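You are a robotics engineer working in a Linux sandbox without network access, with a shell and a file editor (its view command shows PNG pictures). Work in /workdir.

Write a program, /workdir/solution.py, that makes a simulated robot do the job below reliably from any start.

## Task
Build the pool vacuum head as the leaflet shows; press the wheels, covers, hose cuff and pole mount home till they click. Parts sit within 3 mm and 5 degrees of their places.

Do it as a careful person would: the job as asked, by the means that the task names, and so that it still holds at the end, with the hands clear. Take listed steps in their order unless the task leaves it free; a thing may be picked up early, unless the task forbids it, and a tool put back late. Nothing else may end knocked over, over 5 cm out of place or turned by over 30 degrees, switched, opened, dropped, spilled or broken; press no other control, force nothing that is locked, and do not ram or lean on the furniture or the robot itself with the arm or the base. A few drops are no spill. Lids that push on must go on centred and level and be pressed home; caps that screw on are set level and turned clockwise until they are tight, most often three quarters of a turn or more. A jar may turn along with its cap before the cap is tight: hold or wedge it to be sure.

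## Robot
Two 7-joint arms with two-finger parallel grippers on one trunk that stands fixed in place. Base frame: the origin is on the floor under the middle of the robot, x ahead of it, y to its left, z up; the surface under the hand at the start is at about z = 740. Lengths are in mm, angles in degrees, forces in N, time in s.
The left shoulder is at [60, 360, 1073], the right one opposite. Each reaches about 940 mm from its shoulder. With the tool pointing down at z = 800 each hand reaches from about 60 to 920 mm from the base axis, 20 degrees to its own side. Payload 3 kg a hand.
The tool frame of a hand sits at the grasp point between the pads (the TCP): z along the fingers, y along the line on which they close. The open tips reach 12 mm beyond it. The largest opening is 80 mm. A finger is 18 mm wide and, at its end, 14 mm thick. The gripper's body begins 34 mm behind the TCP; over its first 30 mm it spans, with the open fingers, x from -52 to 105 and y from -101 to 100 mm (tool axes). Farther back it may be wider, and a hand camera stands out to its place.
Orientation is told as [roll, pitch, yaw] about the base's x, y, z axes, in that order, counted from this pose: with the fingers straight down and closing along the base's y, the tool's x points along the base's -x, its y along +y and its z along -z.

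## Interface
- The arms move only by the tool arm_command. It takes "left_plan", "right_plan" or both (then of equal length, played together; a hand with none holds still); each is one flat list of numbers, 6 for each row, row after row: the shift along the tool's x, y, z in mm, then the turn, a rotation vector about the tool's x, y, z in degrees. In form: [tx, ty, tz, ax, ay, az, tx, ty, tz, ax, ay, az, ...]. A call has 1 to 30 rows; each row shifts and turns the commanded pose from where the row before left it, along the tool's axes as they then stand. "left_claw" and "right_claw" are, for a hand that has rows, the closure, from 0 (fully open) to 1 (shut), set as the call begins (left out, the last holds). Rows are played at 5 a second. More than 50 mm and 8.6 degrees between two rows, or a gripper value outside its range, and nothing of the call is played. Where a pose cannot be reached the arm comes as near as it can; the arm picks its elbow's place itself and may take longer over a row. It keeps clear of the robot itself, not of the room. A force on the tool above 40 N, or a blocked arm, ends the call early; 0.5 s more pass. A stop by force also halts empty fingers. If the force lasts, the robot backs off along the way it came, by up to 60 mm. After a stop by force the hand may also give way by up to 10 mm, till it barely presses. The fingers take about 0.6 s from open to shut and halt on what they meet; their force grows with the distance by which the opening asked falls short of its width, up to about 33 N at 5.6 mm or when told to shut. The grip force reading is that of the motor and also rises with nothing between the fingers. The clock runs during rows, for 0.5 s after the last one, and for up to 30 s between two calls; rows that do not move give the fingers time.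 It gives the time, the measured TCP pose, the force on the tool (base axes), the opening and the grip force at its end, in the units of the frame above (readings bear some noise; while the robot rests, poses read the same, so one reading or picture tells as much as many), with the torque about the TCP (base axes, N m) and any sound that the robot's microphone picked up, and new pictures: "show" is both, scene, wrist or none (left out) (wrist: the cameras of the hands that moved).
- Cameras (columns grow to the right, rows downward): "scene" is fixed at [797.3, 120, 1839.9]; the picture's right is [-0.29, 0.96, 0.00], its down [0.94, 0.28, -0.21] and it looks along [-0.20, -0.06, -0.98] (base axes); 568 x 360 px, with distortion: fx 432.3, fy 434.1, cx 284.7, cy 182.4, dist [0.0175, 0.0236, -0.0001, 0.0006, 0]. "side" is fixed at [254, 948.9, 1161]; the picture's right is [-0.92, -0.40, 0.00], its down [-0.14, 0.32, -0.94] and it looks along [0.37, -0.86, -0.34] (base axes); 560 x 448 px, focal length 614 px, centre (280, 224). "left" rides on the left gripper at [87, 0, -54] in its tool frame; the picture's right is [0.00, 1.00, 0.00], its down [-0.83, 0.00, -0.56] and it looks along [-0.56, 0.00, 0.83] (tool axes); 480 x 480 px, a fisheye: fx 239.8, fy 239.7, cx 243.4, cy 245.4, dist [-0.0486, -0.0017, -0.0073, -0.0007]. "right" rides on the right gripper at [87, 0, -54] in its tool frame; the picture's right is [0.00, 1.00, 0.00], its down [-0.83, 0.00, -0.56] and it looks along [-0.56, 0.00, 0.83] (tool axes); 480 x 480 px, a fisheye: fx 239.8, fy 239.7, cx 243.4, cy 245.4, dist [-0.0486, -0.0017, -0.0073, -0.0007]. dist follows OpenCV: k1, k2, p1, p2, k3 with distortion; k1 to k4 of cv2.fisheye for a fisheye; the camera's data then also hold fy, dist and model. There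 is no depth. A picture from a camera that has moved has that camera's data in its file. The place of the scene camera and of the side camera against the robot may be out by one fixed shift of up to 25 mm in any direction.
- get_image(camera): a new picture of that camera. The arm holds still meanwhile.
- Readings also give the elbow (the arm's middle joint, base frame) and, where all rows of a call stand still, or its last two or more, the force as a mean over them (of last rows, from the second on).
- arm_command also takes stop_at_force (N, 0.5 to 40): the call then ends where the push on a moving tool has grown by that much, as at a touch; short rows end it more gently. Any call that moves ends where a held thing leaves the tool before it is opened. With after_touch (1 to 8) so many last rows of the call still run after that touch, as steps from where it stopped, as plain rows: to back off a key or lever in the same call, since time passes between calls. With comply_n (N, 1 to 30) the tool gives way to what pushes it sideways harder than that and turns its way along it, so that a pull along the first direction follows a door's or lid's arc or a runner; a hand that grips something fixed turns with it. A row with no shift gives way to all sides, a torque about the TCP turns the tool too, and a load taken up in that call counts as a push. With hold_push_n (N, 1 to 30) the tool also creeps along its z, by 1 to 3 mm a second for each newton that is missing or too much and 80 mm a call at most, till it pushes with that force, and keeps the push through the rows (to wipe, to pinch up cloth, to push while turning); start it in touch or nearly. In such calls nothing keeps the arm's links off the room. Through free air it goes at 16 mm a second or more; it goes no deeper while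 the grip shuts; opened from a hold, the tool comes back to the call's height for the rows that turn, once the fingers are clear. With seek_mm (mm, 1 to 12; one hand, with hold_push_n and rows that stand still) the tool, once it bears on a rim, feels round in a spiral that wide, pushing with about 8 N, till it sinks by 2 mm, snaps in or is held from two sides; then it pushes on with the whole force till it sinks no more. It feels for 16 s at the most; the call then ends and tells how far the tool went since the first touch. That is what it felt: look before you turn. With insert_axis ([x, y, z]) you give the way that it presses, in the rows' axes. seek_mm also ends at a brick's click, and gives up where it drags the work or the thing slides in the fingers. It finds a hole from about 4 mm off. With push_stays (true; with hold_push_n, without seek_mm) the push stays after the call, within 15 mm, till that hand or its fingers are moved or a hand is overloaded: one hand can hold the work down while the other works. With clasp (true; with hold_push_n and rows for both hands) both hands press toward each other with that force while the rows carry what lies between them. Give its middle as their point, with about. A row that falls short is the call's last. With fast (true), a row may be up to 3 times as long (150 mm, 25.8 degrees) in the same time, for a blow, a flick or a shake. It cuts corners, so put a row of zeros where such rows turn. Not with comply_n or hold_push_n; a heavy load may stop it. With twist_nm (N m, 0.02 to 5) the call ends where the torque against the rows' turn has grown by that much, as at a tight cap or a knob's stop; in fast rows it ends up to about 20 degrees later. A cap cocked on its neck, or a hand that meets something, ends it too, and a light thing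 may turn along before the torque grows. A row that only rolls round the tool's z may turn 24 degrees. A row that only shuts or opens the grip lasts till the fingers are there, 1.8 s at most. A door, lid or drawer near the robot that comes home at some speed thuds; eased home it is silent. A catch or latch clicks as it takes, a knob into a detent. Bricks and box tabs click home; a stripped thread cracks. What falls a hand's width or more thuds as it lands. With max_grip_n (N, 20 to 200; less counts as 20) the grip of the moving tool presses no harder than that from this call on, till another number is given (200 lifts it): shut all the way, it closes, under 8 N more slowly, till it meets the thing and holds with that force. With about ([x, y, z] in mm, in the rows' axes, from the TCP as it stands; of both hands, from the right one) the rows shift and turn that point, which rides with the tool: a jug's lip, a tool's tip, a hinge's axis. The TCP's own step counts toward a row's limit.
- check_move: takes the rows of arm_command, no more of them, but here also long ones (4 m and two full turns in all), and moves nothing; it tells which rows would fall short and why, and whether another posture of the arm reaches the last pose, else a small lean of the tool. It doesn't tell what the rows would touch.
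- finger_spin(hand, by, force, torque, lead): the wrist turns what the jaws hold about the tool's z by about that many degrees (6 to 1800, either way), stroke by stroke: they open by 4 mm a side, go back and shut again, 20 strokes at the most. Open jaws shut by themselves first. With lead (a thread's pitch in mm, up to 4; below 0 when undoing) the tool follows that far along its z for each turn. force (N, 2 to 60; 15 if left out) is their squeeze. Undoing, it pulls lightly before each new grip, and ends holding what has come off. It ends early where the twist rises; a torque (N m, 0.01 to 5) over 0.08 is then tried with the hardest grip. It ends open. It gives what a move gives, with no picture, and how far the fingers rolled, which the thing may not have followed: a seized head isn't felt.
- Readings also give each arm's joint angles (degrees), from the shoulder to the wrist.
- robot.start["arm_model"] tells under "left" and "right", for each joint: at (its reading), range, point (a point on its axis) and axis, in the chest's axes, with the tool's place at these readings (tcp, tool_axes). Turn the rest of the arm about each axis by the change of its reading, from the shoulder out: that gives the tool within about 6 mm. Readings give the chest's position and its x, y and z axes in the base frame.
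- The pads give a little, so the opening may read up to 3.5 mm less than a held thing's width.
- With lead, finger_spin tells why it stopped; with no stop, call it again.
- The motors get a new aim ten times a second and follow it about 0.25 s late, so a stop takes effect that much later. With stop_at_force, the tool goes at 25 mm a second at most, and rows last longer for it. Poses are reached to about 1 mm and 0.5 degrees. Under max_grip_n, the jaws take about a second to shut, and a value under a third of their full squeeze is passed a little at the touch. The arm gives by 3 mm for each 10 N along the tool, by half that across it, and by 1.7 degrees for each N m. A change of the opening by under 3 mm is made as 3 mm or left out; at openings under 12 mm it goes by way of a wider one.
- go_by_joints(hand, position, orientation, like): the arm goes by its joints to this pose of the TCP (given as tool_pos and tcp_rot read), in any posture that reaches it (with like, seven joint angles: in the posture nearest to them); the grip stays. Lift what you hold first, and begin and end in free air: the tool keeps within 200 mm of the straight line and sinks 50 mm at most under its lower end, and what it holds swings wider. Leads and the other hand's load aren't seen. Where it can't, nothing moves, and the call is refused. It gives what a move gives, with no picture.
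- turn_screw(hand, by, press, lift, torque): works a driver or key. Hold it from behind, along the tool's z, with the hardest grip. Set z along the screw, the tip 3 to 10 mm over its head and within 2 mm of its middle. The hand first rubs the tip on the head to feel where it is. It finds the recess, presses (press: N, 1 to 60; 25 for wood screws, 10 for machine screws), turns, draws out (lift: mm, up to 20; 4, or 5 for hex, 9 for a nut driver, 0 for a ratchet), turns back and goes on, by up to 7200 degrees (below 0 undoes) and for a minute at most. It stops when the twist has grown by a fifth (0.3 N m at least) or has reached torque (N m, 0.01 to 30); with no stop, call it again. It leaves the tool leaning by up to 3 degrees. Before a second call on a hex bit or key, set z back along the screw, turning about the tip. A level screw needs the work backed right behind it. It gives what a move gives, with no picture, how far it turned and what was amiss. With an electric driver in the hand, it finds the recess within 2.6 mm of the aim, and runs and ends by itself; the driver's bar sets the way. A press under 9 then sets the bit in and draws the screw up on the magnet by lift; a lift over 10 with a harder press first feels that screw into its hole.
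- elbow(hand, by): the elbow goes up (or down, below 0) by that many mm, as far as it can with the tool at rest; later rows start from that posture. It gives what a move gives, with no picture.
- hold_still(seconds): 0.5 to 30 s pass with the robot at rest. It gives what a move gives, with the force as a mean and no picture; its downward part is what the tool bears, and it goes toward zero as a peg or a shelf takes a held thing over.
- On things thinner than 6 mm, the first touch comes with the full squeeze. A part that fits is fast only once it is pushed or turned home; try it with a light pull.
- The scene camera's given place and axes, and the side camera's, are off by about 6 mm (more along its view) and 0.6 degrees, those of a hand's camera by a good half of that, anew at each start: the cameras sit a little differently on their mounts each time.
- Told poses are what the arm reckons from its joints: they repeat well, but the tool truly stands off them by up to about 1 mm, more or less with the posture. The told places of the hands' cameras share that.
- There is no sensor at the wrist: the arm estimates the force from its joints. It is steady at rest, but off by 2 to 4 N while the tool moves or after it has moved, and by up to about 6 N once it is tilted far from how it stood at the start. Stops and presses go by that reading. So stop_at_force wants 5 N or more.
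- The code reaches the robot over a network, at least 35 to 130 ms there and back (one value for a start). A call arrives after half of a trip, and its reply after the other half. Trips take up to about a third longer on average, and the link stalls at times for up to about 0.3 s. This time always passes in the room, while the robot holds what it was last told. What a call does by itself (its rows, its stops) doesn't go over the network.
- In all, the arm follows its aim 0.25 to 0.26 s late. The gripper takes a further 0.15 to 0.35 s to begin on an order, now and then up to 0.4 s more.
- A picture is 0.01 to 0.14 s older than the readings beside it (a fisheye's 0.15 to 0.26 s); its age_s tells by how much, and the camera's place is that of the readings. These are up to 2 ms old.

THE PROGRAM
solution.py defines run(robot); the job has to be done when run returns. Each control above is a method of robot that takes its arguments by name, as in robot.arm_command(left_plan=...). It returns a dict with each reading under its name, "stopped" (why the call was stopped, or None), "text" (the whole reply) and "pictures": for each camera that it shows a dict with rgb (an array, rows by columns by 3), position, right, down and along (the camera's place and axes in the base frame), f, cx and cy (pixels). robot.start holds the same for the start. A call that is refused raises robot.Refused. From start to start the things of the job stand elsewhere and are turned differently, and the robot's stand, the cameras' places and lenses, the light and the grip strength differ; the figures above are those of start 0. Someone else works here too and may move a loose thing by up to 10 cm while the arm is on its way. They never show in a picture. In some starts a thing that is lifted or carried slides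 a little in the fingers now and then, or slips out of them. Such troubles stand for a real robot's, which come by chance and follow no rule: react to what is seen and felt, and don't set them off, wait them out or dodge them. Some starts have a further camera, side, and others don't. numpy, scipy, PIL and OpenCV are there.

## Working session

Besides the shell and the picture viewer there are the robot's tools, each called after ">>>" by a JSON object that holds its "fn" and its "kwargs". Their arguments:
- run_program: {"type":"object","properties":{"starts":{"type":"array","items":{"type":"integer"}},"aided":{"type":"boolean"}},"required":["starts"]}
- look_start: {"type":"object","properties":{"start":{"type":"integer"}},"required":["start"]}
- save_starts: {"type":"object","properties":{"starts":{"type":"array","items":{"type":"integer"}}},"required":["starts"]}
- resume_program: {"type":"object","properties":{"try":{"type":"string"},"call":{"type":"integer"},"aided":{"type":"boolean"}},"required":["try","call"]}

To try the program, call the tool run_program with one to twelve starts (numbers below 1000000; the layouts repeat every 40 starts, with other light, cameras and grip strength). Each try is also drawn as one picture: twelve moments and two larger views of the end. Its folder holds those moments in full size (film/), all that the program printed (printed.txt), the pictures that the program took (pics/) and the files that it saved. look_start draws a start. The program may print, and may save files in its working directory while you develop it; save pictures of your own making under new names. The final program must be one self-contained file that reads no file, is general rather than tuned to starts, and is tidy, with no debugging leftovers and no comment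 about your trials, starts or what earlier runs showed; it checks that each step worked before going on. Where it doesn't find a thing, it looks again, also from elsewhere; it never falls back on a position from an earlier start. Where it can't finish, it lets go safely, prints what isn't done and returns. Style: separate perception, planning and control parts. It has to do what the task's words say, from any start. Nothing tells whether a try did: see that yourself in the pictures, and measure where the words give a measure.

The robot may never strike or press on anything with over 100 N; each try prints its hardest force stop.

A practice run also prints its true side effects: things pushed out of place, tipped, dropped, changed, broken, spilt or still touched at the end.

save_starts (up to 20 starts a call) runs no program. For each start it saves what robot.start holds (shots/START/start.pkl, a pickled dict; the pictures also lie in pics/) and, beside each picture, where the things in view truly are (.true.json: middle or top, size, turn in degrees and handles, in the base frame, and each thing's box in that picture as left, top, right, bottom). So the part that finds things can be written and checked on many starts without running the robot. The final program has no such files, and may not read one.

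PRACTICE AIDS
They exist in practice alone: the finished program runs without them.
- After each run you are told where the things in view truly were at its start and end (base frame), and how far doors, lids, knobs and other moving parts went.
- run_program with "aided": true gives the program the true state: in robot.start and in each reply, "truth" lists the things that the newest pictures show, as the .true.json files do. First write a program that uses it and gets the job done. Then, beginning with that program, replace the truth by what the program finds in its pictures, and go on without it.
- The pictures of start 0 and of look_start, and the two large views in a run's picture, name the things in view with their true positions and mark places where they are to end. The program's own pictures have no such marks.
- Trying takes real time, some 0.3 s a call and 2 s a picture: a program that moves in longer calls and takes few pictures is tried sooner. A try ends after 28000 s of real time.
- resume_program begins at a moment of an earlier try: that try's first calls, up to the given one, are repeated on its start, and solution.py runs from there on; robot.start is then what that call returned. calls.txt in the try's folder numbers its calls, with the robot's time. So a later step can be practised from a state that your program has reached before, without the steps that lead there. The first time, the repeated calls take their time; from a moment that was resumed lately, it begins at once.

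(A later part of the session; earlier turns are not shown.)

```bash
cd /workdir/dev; cat src/20_models.py src/30_camera.py
```

```text
# ======================================================================================
# Models of the things and of the hand
# ======================================================================================

TABLE = 740.0
BENCH = (200.0, 1040.0, -730.0, 730.0)  # where things are looked for: x from, to, y from, to
PLATE = 13.0                            # the top of the body's plate, above the table
FORKS = [(x, y) for x in (-122.0, 122.0) for y in (-46.0, 46.0)]
POCKETS = [(x, y) for x in (-68.0, 68.0) for y in (-33.7, 33.7)]
PORT, SOCKET = (0.0, -26.0), (0.0, 44.0)
CAMERA_X = 87.0                         # a hand's camera, from the tool's axis
OTHER = {"left": "right", "right": "left"}


@dataclass(eq=False)
class Grasp:
    """The tool's pose in a part's frame, and the part's width between the pads."""
    pose: np.ndarray
    width: float
    cost: float = 0.0
    rough: bool = False   # the pads don't square the part, so it can only be laid down again

    @property
    def gap(self):
        """How far the jaws are open on their way to the part."""
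        return min(80.0, self.width + (7.0 if self.rough else 12.0))


@dataclass(eq=False)
class Kind:
    """A kind of thing: its looks, how it lies and is held, and where it goes on the body."""
    name: str
    colour: str
    mesh: Mesh
    turns: list                                  # the turns that leave it as it is
    ups: list                                    # its directions that point up at rest, the usual first
    grasps: list = field(default_factory=list)
    seats: list = field(default_factory=list)    # its places in the body's frame
    rims: tuple = ()                             # how far above its seat it can catch, highest first
    clicks: bool = False
    snug_corner: tuple = None                    # of a foot that fits too closely to go in straight
    hollow: bool = False                         # the foot goes over its seat's wall, not inside it

    @property
    def family(self):
        """Kinds of one family can't be told apart safely by colour alone."""
        return "plain" if self.colour in ("white", "grey", "black") else self.colour

    @property
    def is_round(self):
        return len(self.turns) > 4

    def resting(self, up):
        """Its pose on a floor at z = 0 with this direction pointing up."""
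        pose = swing(up, Z)
        return raised(pose, -apply(pose, self.mesh.corners)[:, 2].min())

    def nearest_twin(self, pose, model):
        """Of the poses that look the same as this one, the one most like the model."""
        twin = max((pose @ one for one in self.turns), key=lambda p: (p * model)[:3, :3].sum())
        if self.is_round:
            twin[:3, :3] = swing(model[:3, 2], twin[:3, 2])[:3, :3] @ model[:3, :3]
        return twin


@dataclass(eq=False)
class Thing:
    """One thing. It is loose, held, seated, or lost; a lost one keeps the pose it had last."""
    kind: Kind
    pose: np.ndarray = None
    state: str = "lost"
    seat: int = None
    clicked: bool = False    # since it was put in its seat
    unlatched: bool = False  # it is seated, but its catch has not taken, or may have let go
    vain_searches: int = 0


def grasps(point, approach, closing, width, cost=0.0, pitches=(0,)):
    """Grasps both ways round and pitched about the closing line, all with the tips equally deep."""
    straight = frame(point, np.cross(closing, approach), approach)
    found = []
    for flip, pitch in itertools.product((0, 180), pitches):
        tips = 12 * np.cos(np.radians(pitch)) + 9 * abs(np.sin(np.radians(pitch)))
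        pose = backed(straight @ turn(Z, flip), tips - 12) @ turn(Y, pitch)
        found.append(Grasp(pose, width, cost + (pitch / 20) ** 2))
    return found


def body_mesh():
    stacks = [capped(rectangle(150.2, 80.2, 8.3, 16), rectangle(150.2, 80.2, PLATE, 16))]
    slot = np.array([rectangle(8.3, 22.2, PLATE + 0.01), rectangle(8.2, 22.1, PLATE + 0.01),
                     rectangle(8.2, 22.1, PLATE - 0.2)])
    prong = np.array([[4.3, PLATE, 0], [13, PLATE, 0], [8.9, 30, 0], [6.1, 30, 0], [4.3, 26.3, 0]])
    for place in FORKS:
        stacks.append(apply(shift(*place), slot))
        for side in (-10.9, 10.9):
            cheek = shift(*place) @ shift(x=side)
            stacks.append(apply(cheek, block(2.6, 4.5, PLATE, 18.9)))
            stacks += [apply(cheek @ frame((0, 0, 0), way * Y, way * X),
                             capped(prong - 2.6 * Z, prong + 2.6 * Z)) for way in (1, -1)]
    for x, y in POCKETS:
        stacks.append(apply(shift(x, y), fence((10, 31.1), (12.6, 33.7), PLATE, 18.85)[2:]))
        if y > 0:
            stacks.append(apply(shift(x), fence((12, 67), (12.6, 67.5), PLATE, 18.85)[:4]))
    ring = [(20.3, PLATE), (20.2, PLATE), (20.2, 24.8), (16.7, 24.8), (16.7, PLATE)]
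    stacks.append(apply(shift(*PORT), lathe(ring)))
    stacks.append(apply(shift(*SOCKET), fence((20.45, 13.6), (23.1, 16.25), PLATE, 21.9)))
    return Mesh(*stacks)


def holder_mesh():
    cheek = capped(rectangle(2.5, 15, 6), rectangle(2.5, 10, 37))
    return Mesh(block(58, 64, 0, 6), *[apply(shift(x, y), cheek)
                                       for x in (-41, -19, 19, 41) for y in (-34, 34)])


def leaflet_mesh():
    section = np.array([[-98, 0, 0], [96.5, 0, 0], [54, 265, 0]])
    return Mesh(apply(frame((0, 0, 0), Y, X), capped(section - 210 * Z, section + 210 * Z)))


def wheel_mesh():
    half = [(21.5, 6.0), (20.5, 6.9), (16.9, 6.9), (16.9, 3.4), (3.1, 3.4), (3.1, 14.3), (0, 14.3)]
    return Mesh(lathe([(r, -z) for r, z in half[::-1]] + half))


def cover_mesh():
    hollow = [rectangle(0, 0, 7.7), rectangle(13.9, 68.6, 7.7), rectangle(13.9, 68.6, -10.2)]
    shell = [rectangle(16.4, 71.2, -10.2), rectangle(16.3, 71.1, 9.4), rectangle(15.5, 70.3, 10.2)]
    return Mesh(np.array(hollow + shell + [rectangle(0, 0, 10.2)]))


def cuff_mesh():
    return Mesh(lathe([(13.9, -12), (13.9, -29.6), (14.6, -29.6), (16.05, -28), (16.05, -17),
                       (21.6, -17), (21.6, -11.5), (19.2, -11.5), (18.1, 29.3), (15.5, 29.3),
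                       (15.5, -12)]))


def pole_mount_mesh():
    ears = [apply(shift(x), block(2, 8.1, -37.7, -15)) for x in (-15.7, 15.7)]
    tube = lathe([(12.3, -37.7), (12.3, -10.4), (13.8, -10.4), (13.75, 49.6), (11, 49.6), (11, 20)])
    return Mesh(bevelled_block(19.8, 12.95, -50, -37.7, 0.65), tube, *ears)


SAME = [np.eye(4)]
HALF_TURN = [np.eye(4), turn(Z, 180)]
ROUND = [turn(Z, angle) for angle in range(0, 360, 15)]
PITCHES = (0, -15, 15, -30, 30)

BODY = Kind("body", "blue", body_mesh(), SAME, [Z])
HOLDER = Kind("wheel holder", "brown", holder_mesh(), HALF_TURN, [Z])
LEAFLET = Kind("leaflet", "paper", leaflet_mesh(), SAME, [Z])
WHEEL = Kind(
    "wheel", "white", wheel_mesh(), ROUND + [one @ turn(X, 180) for one in ROUND],
    ups=[Z, unit([0.41, 0, 1]), X],
    grasps=(grasps((0, 0, 3.5), -Z, Y, 43, pitches=PITCHES) + grasps((22, 0, 0), -X, Z, 13.5)
            + grasps((4, 0, 0), -X, Y, 43, cost=4)),
    seats=[frame((x, y, 22.6), -Z, X) for x, y in FORKS], rims=(28.0, 10.4), clicks=True)
WEIGHT = Kind(
    "weight", "grey", Mesh(bevelled_block(8.9, 30.05, -8.2, 8.2, 1.1)),
    HALF_TURN + [turn(X, 180), turn(Y, 180)], ups=[Z, X],
    grasps=(grasps((0, 0, 11.5), -Z, X, 18, pitches=PITCHES)
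            + grasps((0, 0, 7), -Z, X, 18, cost=0.5, pitches=PITCHES)
            + grasps((6, 0, 0), -X, Z, 16, cost=1, pitches=PITCHES)
            + grasps((6, 0, 0), -X, Y, 60, cost=1, pitches=PITCHES)
            + grasps((0, 0, 7), -Z, Y, 60, cost=3, pitches=PITCHES)),
    seats=[shift(x, y, PLATE + 8.1) for x, y in POCKETS], rims=(5.9,), snug_corner=(8.9, 30.05, -8.2))
COVER = Kind(
    "cover", "yellow", cover_mesh(), HALF_TURN, ups=[Z, -Z, X],
    grasps=(grasps((0, 0, 8), -Z, X, 33, pitches=PITCHES)
            + grasps((0, 45, 8), -Z, X, 33, cost=3, pitches=PITCHES)
            + grasps((0, 30, -6), Z, X, 33, cost=1, pitches=PITCHES)
            + grasps((2, 62, 0), -X, Z, 20.5, cost=2, pitches=PITCHES)),
    seats=[shift(x, 0, PLATE + 10.2) for x, y in POCKETS if y > 0], rims=(16.3, 5.9), clicks=True,
    snug_corner=(13.9, 68.6, -10.2), hollow=True)
CUFF = Kind(
    "hose cuff", "white", cuff_mesh(), ROUND, ups=[unit([1, 0, -0.07]), Z, -Z],
    grasps=(grasps((0, 0, 24), -Z, Y, 37, pitches=(0, -15, 15))
            + grasps((0, 0, -1.5), -X, Y, 38, pitches=PITCHES)
            + grasps((0, 0, 23), -X, Y, 36.5, cost=1, pitches=PITCHES)
            + grasps((0, 0, -30.5), Z, Y, 32, cost=2)
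            + grasps((12, 0, 0), -X, Z, 59, cost=4)),
    seats=[shift(*PORT, 41.8)], rims=(12.6,), clicks=True)
POLE_MOUNT = Kind(
    "pole mount", "black", pole_mount_mesh(), HALF_TURN, ups=[unit([0, 1, 0.015]), X, Z],
    grasps=(grasps((0, 0, 45), -Z, X, 27.5, pitches=(0, -15, 15))
            + [one for roll in range(0, 180, 15) for z, cost in ((2, 0), (40, 1.5))
               for one in grasps((0, 0, z), apply(turn(Z, roll), -Y), apply(turn(Z, roll), X), 27.5,
                                 cost + (roll > 0), PITCHES if roll % 90 == 0 else (0,))]),
    seats=[shift(*SOCKET, PLATE + 50)], rims=(8.9,), clicks=True, snug_corner=(19.8, 12.95, -50))
LEAFLET_ORDER = [WHEEL, WEIGHT, COVER, CUFF, POLE_MOUNT]
KINDS = [BODY, LEAFLET, HOLDER] + LEAFLET_ORDER


def hand_boxes(gap, shut=None):
    """The hand as boxes in the tool's frame, each as its lowest and its highest corner.

    With shut, the fingers' boxes take in their way from the one opening to the other.
    """
    inner, outer = (gap if shut is None else shut) / 2, gap / 2
    boxes = [[(-21, -104, -62), (21, 104, -34)], [(-32, -104, -102), (32, 104, -62)],
             [(-52, -17, -77), (0, 17, -41)], [(-47, -47, -260), (47, 47, -102)],
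             [(-70, -75, -145), (0, 75, -106)], [(25, -6, -96), (80, 6, -66)],
             [(72, -18, -79), (108, 18, -54)], [(84, -18, -54), (103, 18, -43)]]
    for half, thick, back, front in ((9, 14.5, 2, 12), (9.5, 20, -8, 2), (10.5, 27, -34, -8)):
        boxes += [[(-half, inner, back), (half, outer + thick, front)],
                  [(-half, -outer - thick, back), (half, -inner, front)]]
    return np.array(boxes, float)


def boxes_mesh(boxes):
    return Mesh(*[block(*(high - low)[:2] / 2, low[2], high[2]) + (low + high) / 2 * [1, 1, 0]
                  for low, high in boxes])


@lru_cache(maxsize=None)
def hand_outline(gap):
    """Points along all the edges of the hand's boxes."""
    mesh = boxes_mesh(hand_boxes(gap))
    return np.concatenate([np.linspace(a, b, int(np.linalg.norm(b - a) / 7) + 2)
                           for a, b in zip(mesh.start, mesh.end)])


def own_hand_mesh(gap):
    """What a hand's camera has of its own hand in sight, a little oversize."""
    boxes = hand_boxes(gap)[[0, 1, -6, -5, -4, -3, -2, -1]]
    return boxes_mesh(boxes + [[-1, 0, 0], [1, 0, 1]])


# ======================================================================================
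# Perception
# ======================================================================================

class View:
    """A picture of a hand's fisheye camera, with the camera's pose and what blocks its sight."""

    FIELD = np.radians(56)

    def __init__(self, picture, mount=np.eye(4), blockers=()):
        self.light = (np.asarray(picture["rgb"], np.float32) / 255) ** 2.2
        self.told = frame(picture["position"], picture["right"], picture["along"])
        self.pose = self.told @ mount
        self.focal = np.array([picture["f"], picture.get("fy", picture["f"])])
        self.centre = np.array([picture["cx"], picture["cy"]])
        self.lens = np.r_[picture["dist"][::-1], 1.0]
        self.blockers = list(blockers)
        self.colours = self.classify(np.asarray(picture["rgb"], np.float32))

    @property
    def eye(self):
        return self.pose[:3, 3]

    def project(self, points):
        local = (points - self.eye) @ self.pose[:3, :3]
        radius = np.hypot(local[..., 0], local[..., 1]) + 1e-9
        angle = np.minimum(np.arctan2(radius, local[..., 2]), 1.4)
        scale = angle * np.polyval(self.lens, angle ** 2) / radius
        return self.centre + self.focal * local[..., :2] * scale[..., None]

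    def ground(self, points):
        """Where the lines of sight through these points meet the table."""
        sight = points - self.eye
        return self.eye + sight * (TABLE - self.eye[2]) / sight[..., 2:]

    def past(self, things):
        """The same view with these things blocking its sight as well."""
        view = copy.copy(self)
        view.blockers = self.blockers + [(thing.kind.mesh, thing.pose) for thing in things]
        return view

    def sees(self, points):
        seen = unit(points - self.eye) @ self.pose[:3, 2] > np.cos(self.FIELD)
        for mesh, pose in self.blockers:
            back = inv(pose)
            seen[seen] = ~mesh.hides(apply(back, self.eye), apply(back, points[seen]))
        return seen

    def sample(self, image, pixels):
        flat = pixels.reshape(len(pixels), -1, 2).astype(np.float32)
        values = cv2.remap(image, flat, None, cv2.INTER_LINEAR, borderMode=cv2.BORDER_REPLICATE)
        return values.reshape(pixels.shape[:-1] + image.shape[2:])

    def classify(self, rgb):
        """For each colour a picture of how much each pixel has it, judged against the table top."""
        red, green, blue = np.log(cv2.GaussianBlur(rgb, (0, 0), 0.8) + 4).transpose(2, 0, 1)
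        light, warm = (red + green + blue) / 3, red - blue
        table = self.eye * [1, 1, 0] + TABLE * Z + plane_points(-350, 350, -350, 350, 10).reshape(-1, 3)
        pixels = np.vstack([self.centre, self.project(table[self.sees(table)])])
        tints = self.sample(warm, pixels)
        tints = tints[(tints > 0.06) & (tints < 0.6)]
        warm = warm - (np.median(tints) if len(tints) else 0.25)
        bare = cv2.erode((np.abs(warm) < 0.07) * (light > 3.5).astype(np.float32), np.ones((5, 5)))
        usual = np.median(np.r_[light.mean(), self.sample(light, pixels)[self.sample(bare, pixels) > 0.5]])
        bare *= light > usual - 0.45
        light = light - ((cv2.GaussianBlur(light * bare, (0, 0), 30) + 0.02 * usual)
                         / (cv2.GaussianBlur(bare, (0, 0), 30) + 0.02))
        plain = ramp(warm, -0.07, -0.13) * ramp(warm, -0.75, -0.55)
        return {"blue": ramp(warm, -0.6, -0.8), "yellow": ramp(warm, 0.65, 0.85),
                "brown": ramp(warm, 0.13, 0.23) * ramp(warm, 0.85, 0.65),
                "white": plain * ramp(light, -0.22, 0.0),
                "grey": plain * ramp(light, 0.35, 0.15) * ramp(light, -0.85, -0.65),
                "black": ramp(warm, 0.05, -0.08) * ramp(warm, -0.75, -0.55) * ramp(light, -0.45, -0.65),
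                "paper": ramp(np.abs(warm), 0.07, 0.13)}


def ramp(values, none, full):
    return np.clip((values - none) / (full - none), 0, 1).astype(np.float32)


def plane_points(x_from, x_to, y_from, y_to, pitch):
    x, y = np.meshgrid(np.arange(x_from, x_to, pitch), np.arange(y_from, y_to, pitch))
    return np.dstack([x, y, 0 * x]).astype(float)


class EdgeScan:
    """Points on the visible edges of a posed mesh, each with the picture's edge strength across it."""

    PITCH = 0.5

    def __init__(self, view, mesh, pose, reach):
        self.view = view
        eye, up = apply(inv(pose), view.eye), pose[2, :3]
        sight = unit(eye - (mesh.start + mesh.end) / 2)
        left, right = (sight * mesh.left).sum(1), (sight * mesh.right).sum(1)
        outline = left * right < 0
        shade = (mesh.left - mesh.right) @ up
        crease = (np.minimum(left, right) > 0.1) & (np.abs(shade) > 0.5)
        span = np.linalg.norm(view.project(apply(pose, mesh.end))
                              - view.project(apply(pose, mesh.start)), axis=1)
        ends = np.cumsum(np.minimum(span, 600) * (outline | crease))
        spacing = np.clip(ends[-1] / 700, 3, 8)
        marks = np.arange(spacing / 2, ends[-1], spacing)
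        edge = np.searchsorted(ends, marks)
        share = 1 - (ends[edge] - marks) / np.minimum(span[edge], 600)
        points = mesh.start[edge] + share[:, None] * (mesh.end - mesh.start)[edge]
        seen = view.sees(apply(pose, points))
        seen[seen] = ~mesh.hides(eye, points[seen])
        self.edge, self.share, self.points = edge[seen], share[seen], points[seen]
        self.outline = outline[self.edge]
        self.pixels = view.project(apply(pose, self.points))
        onward = self.points + 0.1 * unit(mesh.end - mesh.start)[self.edge]
        along = unit(view.project(apply(pose, onward)) - self.pixels)
        self.across = np.column_stack([along[:, 1], -along[:, 0]])
        self.offsets = np.arange(-reach, reach + self.PITCH / 2, self.PITCH)
        self.strength = np.zeros((0, len(self.offsets)))
        if len(self.points):
            self.strength = self.measure(along, np.sign(shade[self.edge]))

    def measure(self, along, brighter):
        """Outlines may have any contrast; at a crease the face that looks up is the brighter one."""
        strip = (self.pixels[:, None, None] + self.across[:, None, None] * self.offsets[:, None, None]
                 + along[:, None, None] * np.arange(-2.0, 2.5)[:, None])
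        colours = self.view.sample(self.view.light, strip).mean(2)
        slope = ndimage.gaussian_filter1d(colours, 0.7 / self.PITCH, axis=1, order=1) / self.PITCH
        slope /= 0.04 + 2.2 * colours.mean((1, 2))[:, None, None]
        grey = slope.mean(2)
        contrast = np.sqrt(grey ** 2 + 2 * slope.var(2))
        return np.where(self.outline[:, None], contrast, np.maximum(grey * brighter[:, None], 0))

    def offsets_at(self, points):
        return ((self.view.project(points) - self.pixels) * self.across).sum(-1)

    def peaks(self):
        """Where the strength has its local peaks, and how much of a true edge each one is."""
        below, here, above = self.strength[:, :-2], self.strength[:, 1:-1], self.strength[:, 2:]
        peak = (here > below) & (here >= above)
        between = np.where(peak, (above - below) / (2 * np.maximum(2 * here - above - below, 1e-9)), 0)
        return self.offsets[1:-1] + self.PITCH * between, peak * here ** 2 / (here ** 2 + 0.025 ** 2)

    def nearest_peaks(self, offsets, width):
        """For each point the offset of the best edge near the given one, and a weight for it."""
        place, worth = self.peaks()
        worth = worth * np.exp(-0.5 * ((place - offsets[:, None]) / width) ** 2)
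        best = (worth * self.strength[:, 1:-1] ** 0.3).argmax(1)[:, None]
        place, weight = (np.take_along_axis(v, best, 1)[:, 0] for v in (place, worth))
        return np.where(weight > 0, place, offsets), weight

    def blurred_worth(self, blur):
        """For each point and offset, how good the best edge near that offset is."""
        worth = np.pad(self.peaks()[1] * np.minimum(self.strength[:, 1:-1] / 0.1, 1) ** 0.3, ((0, 0), (1, 1)))
        taps = self.PITCH * np.arange(-round(3 * blur / self.PITCH), round(3 * blur / self.PITCH) + 1)
        spread = ndimage.grey_dilation(np.log(worth + 1e-3), structure=-0.5 * (taps[None] / blur) ** 2)
        return np.pad(np.exp(spread)[:, 1:-1], ((0, 0), (1, 1)))


@dataclass
class Fit:
    """A pose found in pictures, and the share of the model's edges that the pictures bear out."""
    pose: np.ndarray
    support: float = 0.0
    count: int = 0
    information: np.ndarray = None


def fit_edges(mesh, pose, views, spread, reach=6.0, pivot=None):
    """Moves a mesh till its edges lie on those in the pictures.

    spread says how far the given pose may be out, along and about the pivot's axes (the base's
    axes through the mesh's origin if none is given); reach says the same in pixels.
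    """
    pivot = shift(*pose[:3, 3]) if pivot is None else pivot
    local = inv(pivot) @ pose
    spread = np.asarray(spread, float)
    trials = np.random.default_rng(0).normal(size=(1500, 6)) * np.linspace(0, 1.5, 1500)[:, None]
    step, weights = np.zeros(6), np.zeros(0)
    for stage, widths in enumerate([(2.0, 1.5, 1.2), (1.5, 1.0, 1.0), (1.0, 0.8, 0.8)]):
        here = pivot @ step_pose(step) @ local
        scans = [EdgeScan(view, mesh, here, 4 if stage else reach + 3) for view in views]
        scans = [scan for scan in scans if len(scan.points)]
        if not scans:
            return Fit(pose)
        nudged = [pivot @ step_pose(step + 0.01 * one) @ local for one in np.eye(6)]
        slopes = [np.column_stack([scan.offsets_at(apply(p, scan.points)) for p in nudged]) / 0.01
                  for scan in scans]
        slope, change = np.vstack(slopes), np.zeros(6)
        if stage == 0:
            change = likeliest_step(scans, slopes, trials, spread)
        for width in widths:
            peaks = [scan.nearest_peaks(s @ change, width) for scan, s in zip(scans, slopes)]
            places, weights = (np.concatenate(v) for v in zip(*peaks))
            weighted = slope.T * weights / (0.8 * width) ** 2 / (1 + weights.sum() / (80 * len(scans)))
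            change = np.linalg.solve(weighted @ slope + np.diag(spread ** -2),
                                     weighted @ places - step / spread ** 2)
        step = step + change
    return Fit(pivot @ step_pose(step) @ local, float(weights.mean()), len(weights), weighted @ slope)


def likeliest_step(scans, slopes, trials, spread):
    """Of many trial steps, in ever narrower clouds, the one that puts most points on edges."""
    centre = np.zeros(6)
    for scale, blur in ((1.0, 2.0), (0.35, 1.3), (0.12, 0.8)):
        steps = centre + scale * trials * spread
        score = -0.5 * ((steps / spread) ** 2).sum(1)
        for scan, slope in zip(scans, slopes):
            worth = scan.blurred_worth(blur)
            index = np.rint((slope @ steps.T - scan.offsets[0]) / scan.PITCH).astype(int)
            score += np.take_along_axis(worth, np.clip(index, 0, worth.shape[1] - 1), 1).sum(0)
        centre = steps[score.argmax()]
    return centre
```

```bash
cd /workdir/dev; cat bench.py; echo ------; cat ed.py; echo ------; cat tail.py; echo ------; cat chaos.py; echo -----; cat rep2.py; echo ----; cat lib.py; ls /workdir /workdir/*/ | head -80
```

```text
from lib import *
cases=pickle.load(open('/workdir/dev/cases.pkl','rb'))
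def load(c):
    sc=Scene()
    for t,(k,st,P,seat) in zip(sc.things,c['things']): t.state,t.pose,t.seat=st,P,seat
    vs=[]
    for r in c['replies']:
        r=dict(r); r['pictures']={h:dict(p,rgb=cv2.imdecode(p['rgb'],1)) for h,p in r['pictures'].items()}
        h=next(iter(r['pictures'])); o=OTHER[h]
        v=View(r['pictures'][h],c['mounts'][h],[(own_hand_mesh(r[h+'_finger_gap']),tool_of(r,h)),(boxes_mesh(hand_boxes(r[o+'_finger_gap'])),tool_of(r,o))]); v.rgb=r['pictures'][h]['rgb']; vs.append(v)
    return sc,vs
def one(i):
    c=cases[i]; sc,vs=load(c); K=KIND[c['kind']]; t0=time.process_time()
    f=find([K],vs,sc.among('loose','seated','held'),np.clip(around(c['place'],200),np.repeat(BENCH[::2],2),np.repeat(BENCH[1::2],2)),True); t=c['truth']
    if not f: return i,K.name,None,t.get('tilt'),0,0,time.process_time()-t0,t['centre'][2]
    P=f[0].pose; tilt=angle_between(P[:3,2],Z)
    return i,K.name,np.linalg.norm(P[:3,3]-t['centre']),t.get('tilt'),tilt,f[0].quality,time.process_time()-t0,t['centre'][2]
if __name__=='__main__':
    from multiprocessing import Pool
    ids=[int(a) for a in sys.argv[1:]] or range(len(cases))
    with Pool(2) as p: res=p.map(one,ids,1)
    for k in KIND:
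        rs=[r for r in res if r[1]==k]
        if rs: print(k,len(rs),'ok',sum(r[2] is not None and r[2]<3.5 for r in rs),'q ok',np.round(np.percentile([r[5] for r in rs if r[2] is not None and r[2]<3.5] or [0],[0,25,50]),2),'time %.0f'%np.mean([r[6] for r in rs]))
    for i,k,e,tt,t,q,s,z in res:
        if e is None or e>=3.5: print('  ',i,k,'none' if e is None else f'err {e:.0f} q{q:.2f} tilt {t:.0f}','true tilt',tt,'z',z)
------
def sub(path, old, new, count=1):
    s=open(path).read(); assert s.count(old)>=1, (path, old); open(path,'w').write(s.replace(old,new,count))
def between(path, a, b, new):
    s=open(path).read(); i=s.index(a); j=s.index(b,i) if b else len(s); open(path,'w').write(s[:i]+new+s[j:])
G,M,C,F,P,K,J=[f'/workdir/dev/src/{n}.py' for n in ('10_geometry','20_models','30_camera','32_find','40_planning','50_control','60_job')]
------


# ---- development trace (not part of the final program) ----
import pickle, time, traceback
_run = run
_T = {'f': None, 'clock': 0, 'n': 0}
def _p(*a):
    print(f"{_T['clock']:6.1f} #{_T['n']:<3}", *a, file=_T['f'], flush=True)
def _r(v, n=1): return ' '.join(f'{x:.{n}f}' for x in np.ravel(v))
def _e(kind, pose):
    tr = _T.get('truth') or []; tr = tr['things'] if isinstance(tr, dict) else tr
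    c = [t for t in tr if t['name'] == {'weight': 'ballast weight', 'cover': 'weight cover'}.get(kind.name, kind.name)]
    if not c or not kind.seats: return ''
    t = min(c, key=lambda t: np.linalg.norm(pose[:3, 3] - t['centre']))
    return f" err {_r(pose[:3, 3] - t['centre'], 0)} tilt {t.get('tilt')}"
class _Tap:
    def __init__(s, robot):
        s._r = robot; s.start = robot.start; s.Refused = robot.Refused; s.log = open('log.pkl', 'wb')
        pickle.dump(('start', {}, {k: v for k, v in robot.start.items() if k != 'pictures'}), s.log)
    def __getattr__(s, name):
        def f(**k):
            job = _T['job']; state = dict(things=[(t.kind.name, t.state, None if t.pose is None else t.pose.copy(), t.seat) for t in job.scene.things], mounts=dict(job.rig.mounts), holds={h: (o.grasp.pose, o.anchor) for h, o in job.rig.holds.items()})
            try: r = getattr(s._r, name)(**k)
            except s.Refused as e:
                _p('REFUSED', name, str(e)[:200]); pickle.dump((name, k, str(e)), s.log); raise
            _T['n'] += 1; _T['clock'] = r['clock']
            c = dict(r); c['pictures'] = {h: dict(p, rgb=cv2.imencode('.png', p['rgb'])[1]) for h, p in r['pictures'].items()}
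            pickle.dump((name, k, c, state), s.log); s.log.flush()
            if r.get('truth'): _T['truth'] = r['truth']
            extra = [l for l in r['text'].split('\n') if not l.startswith(('left', 'right', 'chest', 'clock', 'stopped', 'picture', 'stops so far'))]
            if r['stopped'] and 'as was asked' not in r['stopped']: extra.append(r['stopped'])
            if extra: _p('   text', name, extra)
            return r
        return f
def _wrap(cls, name, before=None, after=None):
    old = getattr(cls, name) if cls else globals()[name]
    def f(*a, **k):
        b = before(*a, **k) if before else None
        r = old(*a, **k)
        if after: after(r, b, *a, **k)
        return r
    setattr(cls, name, f) if cls else globals().__setitem__(name, f)
def _trace():
    _wrap(Job, '__init__', lambda s, r: _T.__setitem__('job', s))
    _wrap(Job, 'pick', lambda s, t, c: _p('PICK', t.kind.name, c.hand, f'cost {c.cost:.1f}'))
    _wrap(Job, 'insert', lambda s, h, c: _p('INSERT', h, 'seat', c.seat, f'cost {c.cost:.1f} lean {lean_of(c.tool):.0f}'))
    _wrap(Job, 'hand_over', lambda s, h, c, p: _p('HANDOVER', h, f'cost {c.cost:.1f}'))
    _wrap(Job, 'set_down', lambda s, h: _p('SETDOWN', h))
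    _wrap(Job, 'look_for', lambda s, t: _p('LOOKFOR', t.kind.name))
    _wrap(Job, 'close_on', None, lambda r, b, s, h, t, P, g: _p('   closed', h, _r(s.rig.tool(h)[:3, 3]), 'ROUGH' * g.rough, f'w {g.width:.0f} lean {lean_of(s.rig.tool(h)):.0f} gap', s.rig.gap(h), 'off', _r(pose_step(inv(g.pose) @ s.rig.holds[h].anchor))))
    _wrap(Setback, '__init__', lambda s, m: _p('SETBACK', m))
    _wrap(None, 'camera_mount', None, lambda r, b, v, p: _p('   mount', len(v), _r(pose_step(r[0]), 2), f'misfit {r[1]:.1f}'))
    _wrap(None, 'find', None, lambda r, b, k, v, kn, a, t: _p('   find', k[0].name, len(k), 'thorough' * t, [f'{o.kind.name} {_r(o.pose[:3, 3], 0)} up {_r(o.pose[2, :3])} q{o.quality:.2f}{_e(o.kind, o.pose)}' for o in r]))
    _wrap(None, 'sight_lying', None, lambda r, *a: _T.__setitem__('q', r.quality))
    _wrap(Scene, 'follow', lambda s, t, *a: t.pose, lambda r, b, s, t, v, *a: _p('   follow', t.kind.name, len(v), r, f"q{_T['q']:.2f}", _r(t.pose[:3, 3]), 'd', _r((t.pose - b)[:3, 3]), f'{gap_between(b, t.pose)[1]:.1f}deg', _e(t.kind, t.pose)))
    _wrap(None, 'fit_edges', None, lambda r, *a: _T.setdefault('s', []).append(r.support))
    _wrap(Hold, 'see', lambda s, *a: (_T.__setitem__('s', []), s.anchor)[1], lambda r, b, s, *a: _p('   hold', r, _r(pose_step(inv(b) @ s.grasp.pose)), 'SLID' * (b is not s.anchor), 'sup', _r(_T['s'][::2], 2)))
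    _wrap(None, 'sight', None, lambda r, *a: _T.__setitem__('sight', r))
    _wrap(Scene, 'sits', None, lambda r, b, s, t, v: _p('   sits', r, f"q{_T['sight'].quality:.2f}", _r(pose_step(inv(s.body.pose @ t.kind.seats[t.seat]) @ _T['sight'].pose))))
    _wrap(None, 'colour_match', None, lambda r, *a: _T.__setitem__('cm', r))
    _wrap(Scene, 'is_missing', None, lambda r, b, s, t, v: (r or t.state == 'seated') and _p('   missing', t.kind.name, t.state, r, _r(_T['cm'], 2)))
    def glided(r, b, s, h, g, **k):
        if not r or k.get('pace', 25) < 2.5:
            hold = s.holds.get(h); hs = ''
            if hold: hs = 'part in body ' + _r((inv(s.scene.body.pose) @ hold.thing.pose)[:3, 3])
            _p('   glide', h, 'ran' if r else 'STOP', k, 'to goal', _r((g - s.tool(h))[:3, 3]), hs)
    _wrap(Rig, 'glide', None, glided)
def run(robot):
    global print
    _T['f'] = open('trace.txt', 'w'); _pr = print; print = lambda *a, **k: None if str(a[0]).startswith('Setback') else _pr(*a, **k); _trace(); t = time.process_time()
    try: _run(_Tap(robot))
    except Exception: _p(traceback.format_exc()); raise
    finally: _p('END cpu', round(time.process_time() - t))
------

# ---- development stress test: lets parts fall on purpose, or leaves them unpressed ----
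_insert = Job.insert
_drops = {}
def _mode(s): return _T.setdefault('mode', int(abs(s.scene.body.pose[0, 3]) * 1000) % 3)
def _chaos_insert(s, hand, choice):
    rng = _T.setdefault('rng', np.random.default_rng(int(abs(s.scene.body.pose[0, 3]) * 1000)))
    thing = s.rig.holds[hand].thing
    most = [{}, {'weight': 1, 'cover': 1}, {'weight': 1, 'hose cuff': 1, 'pole mount': 1}][_mode(s)].get(thing.kind.name, 0)
    if _drops.get(thing, 0) < most:
        _drops[thing] = _drops.get(thing, 0) + 1
        at = choice.tool[:3, 3] + [*rng.normal(0, 22, 2), GATE + rng.uniform(0, 30) - 50 * rng.integers(2)]
        at[2] = max(at[2], choice.tool[2, 3] + 50)
        tool = turn(np.r_[rng.normal(0, 8, 2), rng.normal(0, 20)]) @ choice.tool; tool[:3, 3] = at
        s.rig.travel(hand, tool); s.rig.holds.pop(hand); s.rig.set_jaws(hand, min(80, choice.grasp.width + 25))
        thing.state, thing.pose[2, 3] = 'lost', TABLE + 10
        raise Setback('CHAOS drop of ' + thing.kind.name)
    return _insert(s, hand, choice)
Job.insert = _chaos_insert
_home = Insertion.press_home
_lazy = set()
def _lazy_home(s):
    if s.kind.clicks and s.hold.thing not in _lazy and not s.clicked and s.height < 0.6 * s.kind.rims[-1]:
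        _lazy.add(s.hold.thing); _p('CHAOS unpressed', s.kind.name, round(s.height, 1)); return True
    return _home(s)
Insertion.press_home = _lazy_home
_wrap(Job, 'press', lambda s, t: _p('PRESS', t.kind.name))
-----
import sys,glob,re
for d in sorted(glob.glob(f'/workdir/runs/{sys.argv[1]}_start*')):
    if len(sys.argv)>2 and d.split('start')[1] not in sys.argv[2:]: continue
    print('=====',d.split('/')[-1]); out=[]
    for l in open(d+'/trace.txt'):
        m=re.match(r'\s*[\d.]+ #(\d+)\s+(.*)',l)
        if not m: continue
        n,t=m.groups(); s=None
        if 'CHAOS drop' in t: s='\n#%s DROP %s:'%(n,t.split('of ')[1])
        elif 'GIVE UP' in t: s='GIVEUP#'+n
        elif t.startswith('SETBACK'):
            s=t[8:]
            for a,b in (('no longer where','gone'),('held up','heldup'),('no free way','noway'),('slipped','SLIP'),('missed','missed'),('can be taken','notake'),('nowhere','nowhere'),("made out",'unseen'),('would not go','nogo'),('not in its seat','notseated'),('is not free','notfree'),("can't be brought",'nobring'),('is gone','GONE'),('lies in the way','inway'),('no room','noroom'),('has slid','slid'),("can't look",'nolook')):
                if a in s: s=b+('B' if 'body' in s else '')
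        elif t.startswith('closed'): s='R' if 'ROUGH' in t else 'c'
        elif t.startswith('SETDOWN'): s='down'
        elif t.startswith('PRESS'): s='PRESS'
        elif t.startswith('INSERT'): s='ins'
        elif 'snap' in t: s='!'
        elif t.startswith('sits True'): s='sits'
        elif 'Traceback' in t: s='CRASH'
        if s:
            if out and out[-1][0]==s: out[-1][1]+=1
            else: out.append([s,1])
    print(' '.join(s+('x%d'%c if c>1 else '') for s,c in out))
----
import glob,pickle,json,time,sys,os
src=''.join(open(f).read() for f in sorted(glob.glob('/workdir/dev/src/*.py')))
open('/tmp/_sol.py','w').write(src)
exec(compile(src,'/tmp/_sol.py','exec'))
from PIL import Image
def survey_of(n): return pickle.load(open(f'/workdir/runs/008_start{n}/survey.pkl','rb'))
def truth_of(n):
    out={}
    for f in glob.glob(f'/workdir/shots/{n%40}/pics/*.true.json'):
        d=json.load(open(f)); d=d['things'] if isinstance(d,dict) and 'things' in d else d
        for t in d: out[(t['name'],tuple(t['centre']))]=t
    return list(out.values())
def sheet(ims,cols,path='/workdir/out/m.png'):
    h=max(i.shape[0] for i in ims); w=max(i.shape[1] for i in ims)
    rows=(len(ims)+cols-1)//cols; S=np.zeros((rows*h,cols*w,3),np.uint8)
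    for k,i in enumerate(ims):
        if i.ndim==2: i=np.dstack([i]*3)
        S[k//cols*h:k//cols*h+i.shape[0],k%cols*w:k%cols*w+i.shape[1]]=i
    Image.fromarray(S).save(path)
def draw(im,view,mesh,pose,col=(255,0,0),k=1):
    s=EdgeScan(view,mesh,pose,1)
    for p in s.pixels:
        cv2.circle(im,(int(round(((p[0]+.5)*k-.5)*8)),int(round(((p[1]+.5)*k-.5)*8))),2,col,-1,cv2.LINE_AA,3)
MT={'left':step_pose(np.array([-0.91,-3.57,-7.94,-0.27,0.34,0.21])),'right':step_pose(np.array([1.6,1.68,2.8,-0.03,-0.19,0.1]))}
def tool_of(r,h): 
    T=shift(*r[h+'_tool_pos']); T[:3,:3]=Rotation.from_euler('xyz',r[h+'_tcp_rot'],degrees=True).as_matrix()@TOOL_DOWN[:3,:3]; return T
def view_of(h,r,mount=np.eye(4)): return View(r['pictures'][h],mount,[(own_hand_mesh(r[h+'_finger_gap']),tool_of(r,h))])
def paint(v):
    cols={'blue':(0,0,255),'yellow':(255,255,0),'brown':(160,80,0),'white':(255,255,255),'grey':(0,200,0),'black':(255,0,0)}
    return np.clip(sum(v.colours[c][...,None]*np.array(cols[c]) for c in cols),0,255).astype(np.uint8)
STARTS=[4, 6, 20, 22, 29, 36, 37, 39, 0, 17, 11,3]
NAMES={'vacuum head body':BODY,'ballast weight':WEIGHT,'wheel':WHEEL,'weight cover':COVER,'hose cuff':CUFF,'pole mount':POLE_MOUNT,'wheel holder':HOLDER,'leaflet':LEAFLET}
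def true_pose(t):
    k=NAMES[t['name']]; c=t['centre']; R=turn(Z,t['yaw'])
    if k in (BODY,HOLDER,LEAFLET): return shift(c[0],c[1],740)@R
    if k is CUFF: return shift(*c)@R@turn(Y,94)
    if k is POLE_MOUNT: return shift(*c)@R@turn(X,89)
    return shift(*c)@R
def err_of(thing,truth):
    c=[t for t in truth if NAMES[t['name']] is thing.kind]
    if not c: return None
    t=min(c,key=lambda t:np.linalg.norm(true_pose(t)[:3,3]-thing.pose[:3,3])); P=true_pose(t)
    Q=thing.kind.nearest_twin(thing.pose,P)
    return np.round(Q[:3,3]-P[:3,3],1), round(gap_between(P,Q)[1],1), t.get('tilt')
def log_of(folder):
    out=[]; f=open(f'/workdir/runs/{folder}/log.pkl','rb')
    while True:
        try: e=pickle.load(f)
        except Exception: break
        if isinstance(e[2],str): continue
        out.append(e)
    return out
def reply_of(log,n):
    r=dict(log[n][2]); r['pictures']={h:dict(p,rgb=cv2.imdecode(p['rgb'],1)) for h,p in r['pictures'].items()}; return r
def zoom(view,rgb,point,half=70,k=4):
    c=np.rint(view.project(np.asarray(point,float))).astype(int); x0,y0=np.clip(c-half,0,480-2*half)
    return cv2.resize(rgb,None,fx=k,fy=k,interpolation=cv2.INTER_CUBIC),(slice(y0*k,(y0+2*half)*k),slice(x0*k,(x0+2*half)*k))
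KIND={k.name:k for k in LEAFLET_ORDER+[BODY,HOLDER,LEAFLET]}
class Run:
    def __init__(s,folder):
        s.log=log_of(folder); p=f'/workdir/runs/{folder}/states.pkl'
        s.states=pickle.load(open(p,'rb')) if os.path.exists(p) else {n-1:e[3] for n,e in enumerate(s.log) if len(e)>3}
        s.mounts=s.states[max(s.states)]['mounts']
    def scene(s,n):
        sc=Scene()
        for t,(k,st,P,seat) in zip(sc.things,s.states[n]['things']): t.state,t.pose,t.seat=st,P,seat
        return sc
    def reply(s,n): return reply_of(s.log,n)
    def view(s,n,h=None):
        r=s.reply(n); h=h or next(iter(r['pictures'])); o=OTHER[h]
        v=View(r['pictures'][h],s.mounts[h],[(own_hand_mesh(r[h+'_finger_gap']),tool_of(r,h)),(boxes_mesh(hand_boxes(r[o+'_finger_gap'])),tool_of(r,o))])
        v.rgb=r['pictures'][h]['rgb']; v.hand=h; v.tool=tool_of(r,h); return v
    def looks(s): return [n for n,e in enumerate(s.log) if n and e[2]['pictures'] and n in s.states]
    def crop(s,n,point,things=(),half=70,k=4,h=None):
        v=s.view(n,h); im,sl=zoom(v,v.rgb,point,half,k)
        for mesh,P in things: draw(im,v,mesh,P,k=k)
        return im[sl]
/workdir:
dev
out
pics
runs
shots
solution.py
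start0

/workdir/dev/:
bench.py
body.pkl
body2.pkl
build.sh
cam.py
cases.pkl
chaos.py
chaos_old.py
dev_survey.py
ed.py
exp3.py
explib.py
fitdims.py
head.py
head2.py
ins.py
kin0.py
lib.py
mkcases.py
mock.py
models0.py
mont.py
only.py
pathtest.py
poptest.py
refine_body.py
rep.sh
rep2.py
replay.py
show.sh
src
summ.py
summ2.py
t.py
t1.py
t2.py
t3.py
t4.py
t5.py
t6.py
tail.py
verify.py

/workdir/out/:
m.png
m2.png

/workdir/pics/:

/workdir/runs/:
003_start22
004_start3
005_start3
006_start3
007_start3
008_start0
008_start11
008_start17
008_start20
008_start22
008_start29
008_start3
008_start36
008_start37
008_start39
008_start4
008_start6
009_start3
010_start1
010_start2
```

```bash
cd /workdir/dev; python rep2.py 027 160 | cut -c1-1500; grep -n -E "SLIP|slipped|nowhere|find weight|LOOKFOR|can be taken" ../runs/027_start160/trace.txt | cut -c1-230 | head -70
```

```text
===== 027_start160
cx2 ins ! cx2 ins PRESS ! cx2 ins ! cx3 ins ! c SLIP c ins 
#216 DROP weight: R down SLIP nowhere c ins 
#275 DROP weight: R down gone nowhere c ins sits nowhere c ins 
#433 DROP weight: nowhere R down nowhere cx2 SLIP GONE cx4 ins sits GONE cx2 ins 
#644 DROP weight: GONE R down missedx2 gone nowhere R down gone nowhere notake c ins sits gone nowhere notake nowhere notake nowhere notake nowhere notake GONE notake GONE notake GONE notake GONE notake GONE notake GONE notake GONE notake GONE notake GONE notake GONE notake GONE notake GONE notake GONE notake GONE notake GONE notake GONE notake GONE notake GONE notake GONE notake GONE notake GONE notake GONE notake GONE notake GONE notake GONE notake
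95: 474.0 #201 SETBACK the weight slipped out of the fingers
96: 474.0 #201 LOOKFOR weight
97: 483.6 #205    find weight 1 thorough ['weight 469 216 748 up -0.0 0.0 1.0 q0.76']
106: 513.1 #216 LOOKFOR weight
109: 522.8 #220    find weight 1 thorough ['weight 781 184 766 up 1.0 0.0 0.0 q0.65']
121: 551.3 #230 SETBACK the weight slipped out of the fingers
122: 551.3 #230 LOOKFOR weight
124: 565.0 #235    find weight 1 thorough []
125: 570.8 #237    find weight 1 thorough []
126: 612.4 #263    find weight 6  ['weight 567 -139 748 up -0.0 0.0 1.0 q0.82', 'weight 540 108 748 up -0.0 -0.0 1.0 q0.82', 'weight 791 -93 748 up -0.0 0.0 1.0 q0.80', 'pole mount 778 366 754 up 0.0 1.0 0.0 q0.59', 'hose cuff 703
127: 612.4 #263    find weight 1 thorough []
128: 612.4 #263 SETBACK a weight is nowhere to be seen
138: 662.5 #275 LOOKFOR weight
139: 676.4 #280    find weight 2 thorough []
140: 682.7 #282    find weight 2 thorough []
141: 725.2 #308    find weight 6  ['weight 566 -139 749 up 0.0 0.0 1.0 q0.82', 'weight 791 -93 748 up -0.0 0.0 1.0 q0.79', 'pole mount 777 366 754 up 0.0 1.0 0.0 q0.61', 'hose cuff 703 533 760 up 1.0 -0.0 -0.1 q0.59']
142: 725.2 #308    find weight 2 thorough ['weight 719 223 764 up -1.0 -0.1 0.1 q0.67', 'weight 720 224 778 up 1.0 -0.1 0.1 q0.36']
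153: 800.3 #325 LOOKFOR weight
155: 811.6 #330    find weight 1 thorough ['weight 481 0 749 up -0.0 0.0 1.0 q0.78']
158: 830.4 #334    find weight 1  []
160: 831.9 #335 LOOKFOR weight
163: 845.3 #339    find weight 1 thorough []
165: 851.2 #341    find weight 1 thorough []
166: 892.5 #366    find weight 6  ['weight 566 -140 748 up -0.0 0.0 1.0 q0.81', 'weight 791 -93 748 up -0.0 0.0 1.0 q0.80', 'weight 480 0 748 up -0.0 -0.0 1.0 q0.77', 'pole mount 778 366 754 up 0.0 1.0 0.0 q0.64', 'hose cuff 703 5
167: 892.5 #366    find weight 1 thorough []
168: 892.5 #366 SETBACK a weight is nowhere to be seen
187: 965.9 #391 LOOKFOR weight
190: 972.5 #395    find weight 1 thorough []
192: 982.0 #397    find weight 1 thorough []
193:1023.7 #422    find weight 5  ['weight 566 -140 748 up -0.0 0.0 1.0 q0.81', 'weight 791 -93 748 up -0.0 0.0 1.0 q0.79', 'pole mount 778 366 754 up 0.0 1.0 0.0 q0.64', 'hose cuff 703 533 760 up 1.0 -0.0 -0.1 q0.55']
194:1023.7 #422    find weight 1 thorough []
195:1023.7 #422 SETBACK a weight is nowhere to be seen
204:1077.7 #433 LOOKFOR weight
207:1092.1 #438    find weight 2 thorough ['weight 680 59 766 up 0.9 -0.1 0.4 q0.55']
208:1092.1 #438 LOOKFOR weight
211:1107.6 #442    find weight 1 thorough []
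213:1115.2 #444    find weight 1 thorough []
214:1155.8 #469    find weight 4  ['weight 791 -93 748 up -0.0 0.0 1.0 q0.79', 'pole mount 777 366 755 up 0.0 1.0 0.0 q0.68', 'hose cuff 703 533 761 up 1.0 0.0 -0.1 q0.63']
215:1155.8 #469    find weight 1 thorough []
216:1155.8 #469 SETBACK a weight is nowhere to be seen
227:1217.0 #484 LOOKFOR weight
228:1229.7 #489    find weight 2 thorough ['weight 481 -6 750 up 0.1 0.0 1.0 q0.63']
229:1229.7 #489 LOOKFOR weight
232:1244.3 #493    find weight 1 thorough []
234:1252.2 #495    find weight 1 thorough []
235:1293.5 #520    find weight 5  ['weight 791 -93 748 up -0.0 0.0 1.0 q0.79', 'weight 481 -5 749 up -0.0 0.0 1.0 q0.70', 'pole mount 777 366 755 up 0.0 1.0 0.0 q0.68', 'hose cuff 703 533 760 up 1.0 0.0 -0.1 q0.58']
236:1293.5 #520    find weight 1 thorough []
237:1293.5 #520 SETBACK a weight is nowhere to be seen
249:1381.6 #546 SETBACK the weight slipped out of the fingers
250:1381.6 #546 LOOKFOR weight
252:1393.2 #551    find weight 2 thorough ['weight 612 -28 748 up -0.2 -0.0 1.0 q0.70']
253:1393.2 #551 LOOKFOR weight
282:1537.6 #618 LOOKFOR weight
295:1595.3 #644 LOOKFOR weight
298:1604.6 #648    find weight 2 thorough ['weight 651 34 760 up 1.0 0.0 0.0 q0.67']
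299:1604.6 #648 LOOKFOR weight
310:1652.7 #664 LOOKFOR weight
311:1668.2 #669    find weight 2 thorough ['weight 481 -0 749 up -0.0 0.0 1.0 q0.74', 'weight 481 2 762 up 0.3 0.0 -1.0 q0.31']
326:1741.0 #690    find weight 1  []
328:1742.4 #691 LOOKFOR weight
330:1752.8 #695    find weight 1 thorough []
331:1758.9 #697    find weight 1 thorough []
332:1800.6 #722    find weight 4  ['weight 480 -0 749 up -0.0 0.0 1.0 q0.71', 'hose cuff 703 533 761 up 1.0 0.0 -0.1 q0.63', 'pole mount 777 366 754 up 0.0 1.0 0.0 q0.60']
333:1800.6 #722    find weight 1 thorough []
334:1800.6 #722 SETBACK a weight is nowhere to be seen
343:1865.5 #738 LOOKFOR weight
344:1878.2 #742    find weight 2 thorough ['weight 399 -53 749 up -0.0 0.0 1.0 q0.82', 'weight 399 -51 763 up 1.0 0.0 0.2 q0.31']
347:1897.3 #745    find weight 1  []
349:1898.8 #746 LOOKFOR weight
350:1908.3 #750    find weight 1 thorough []
```

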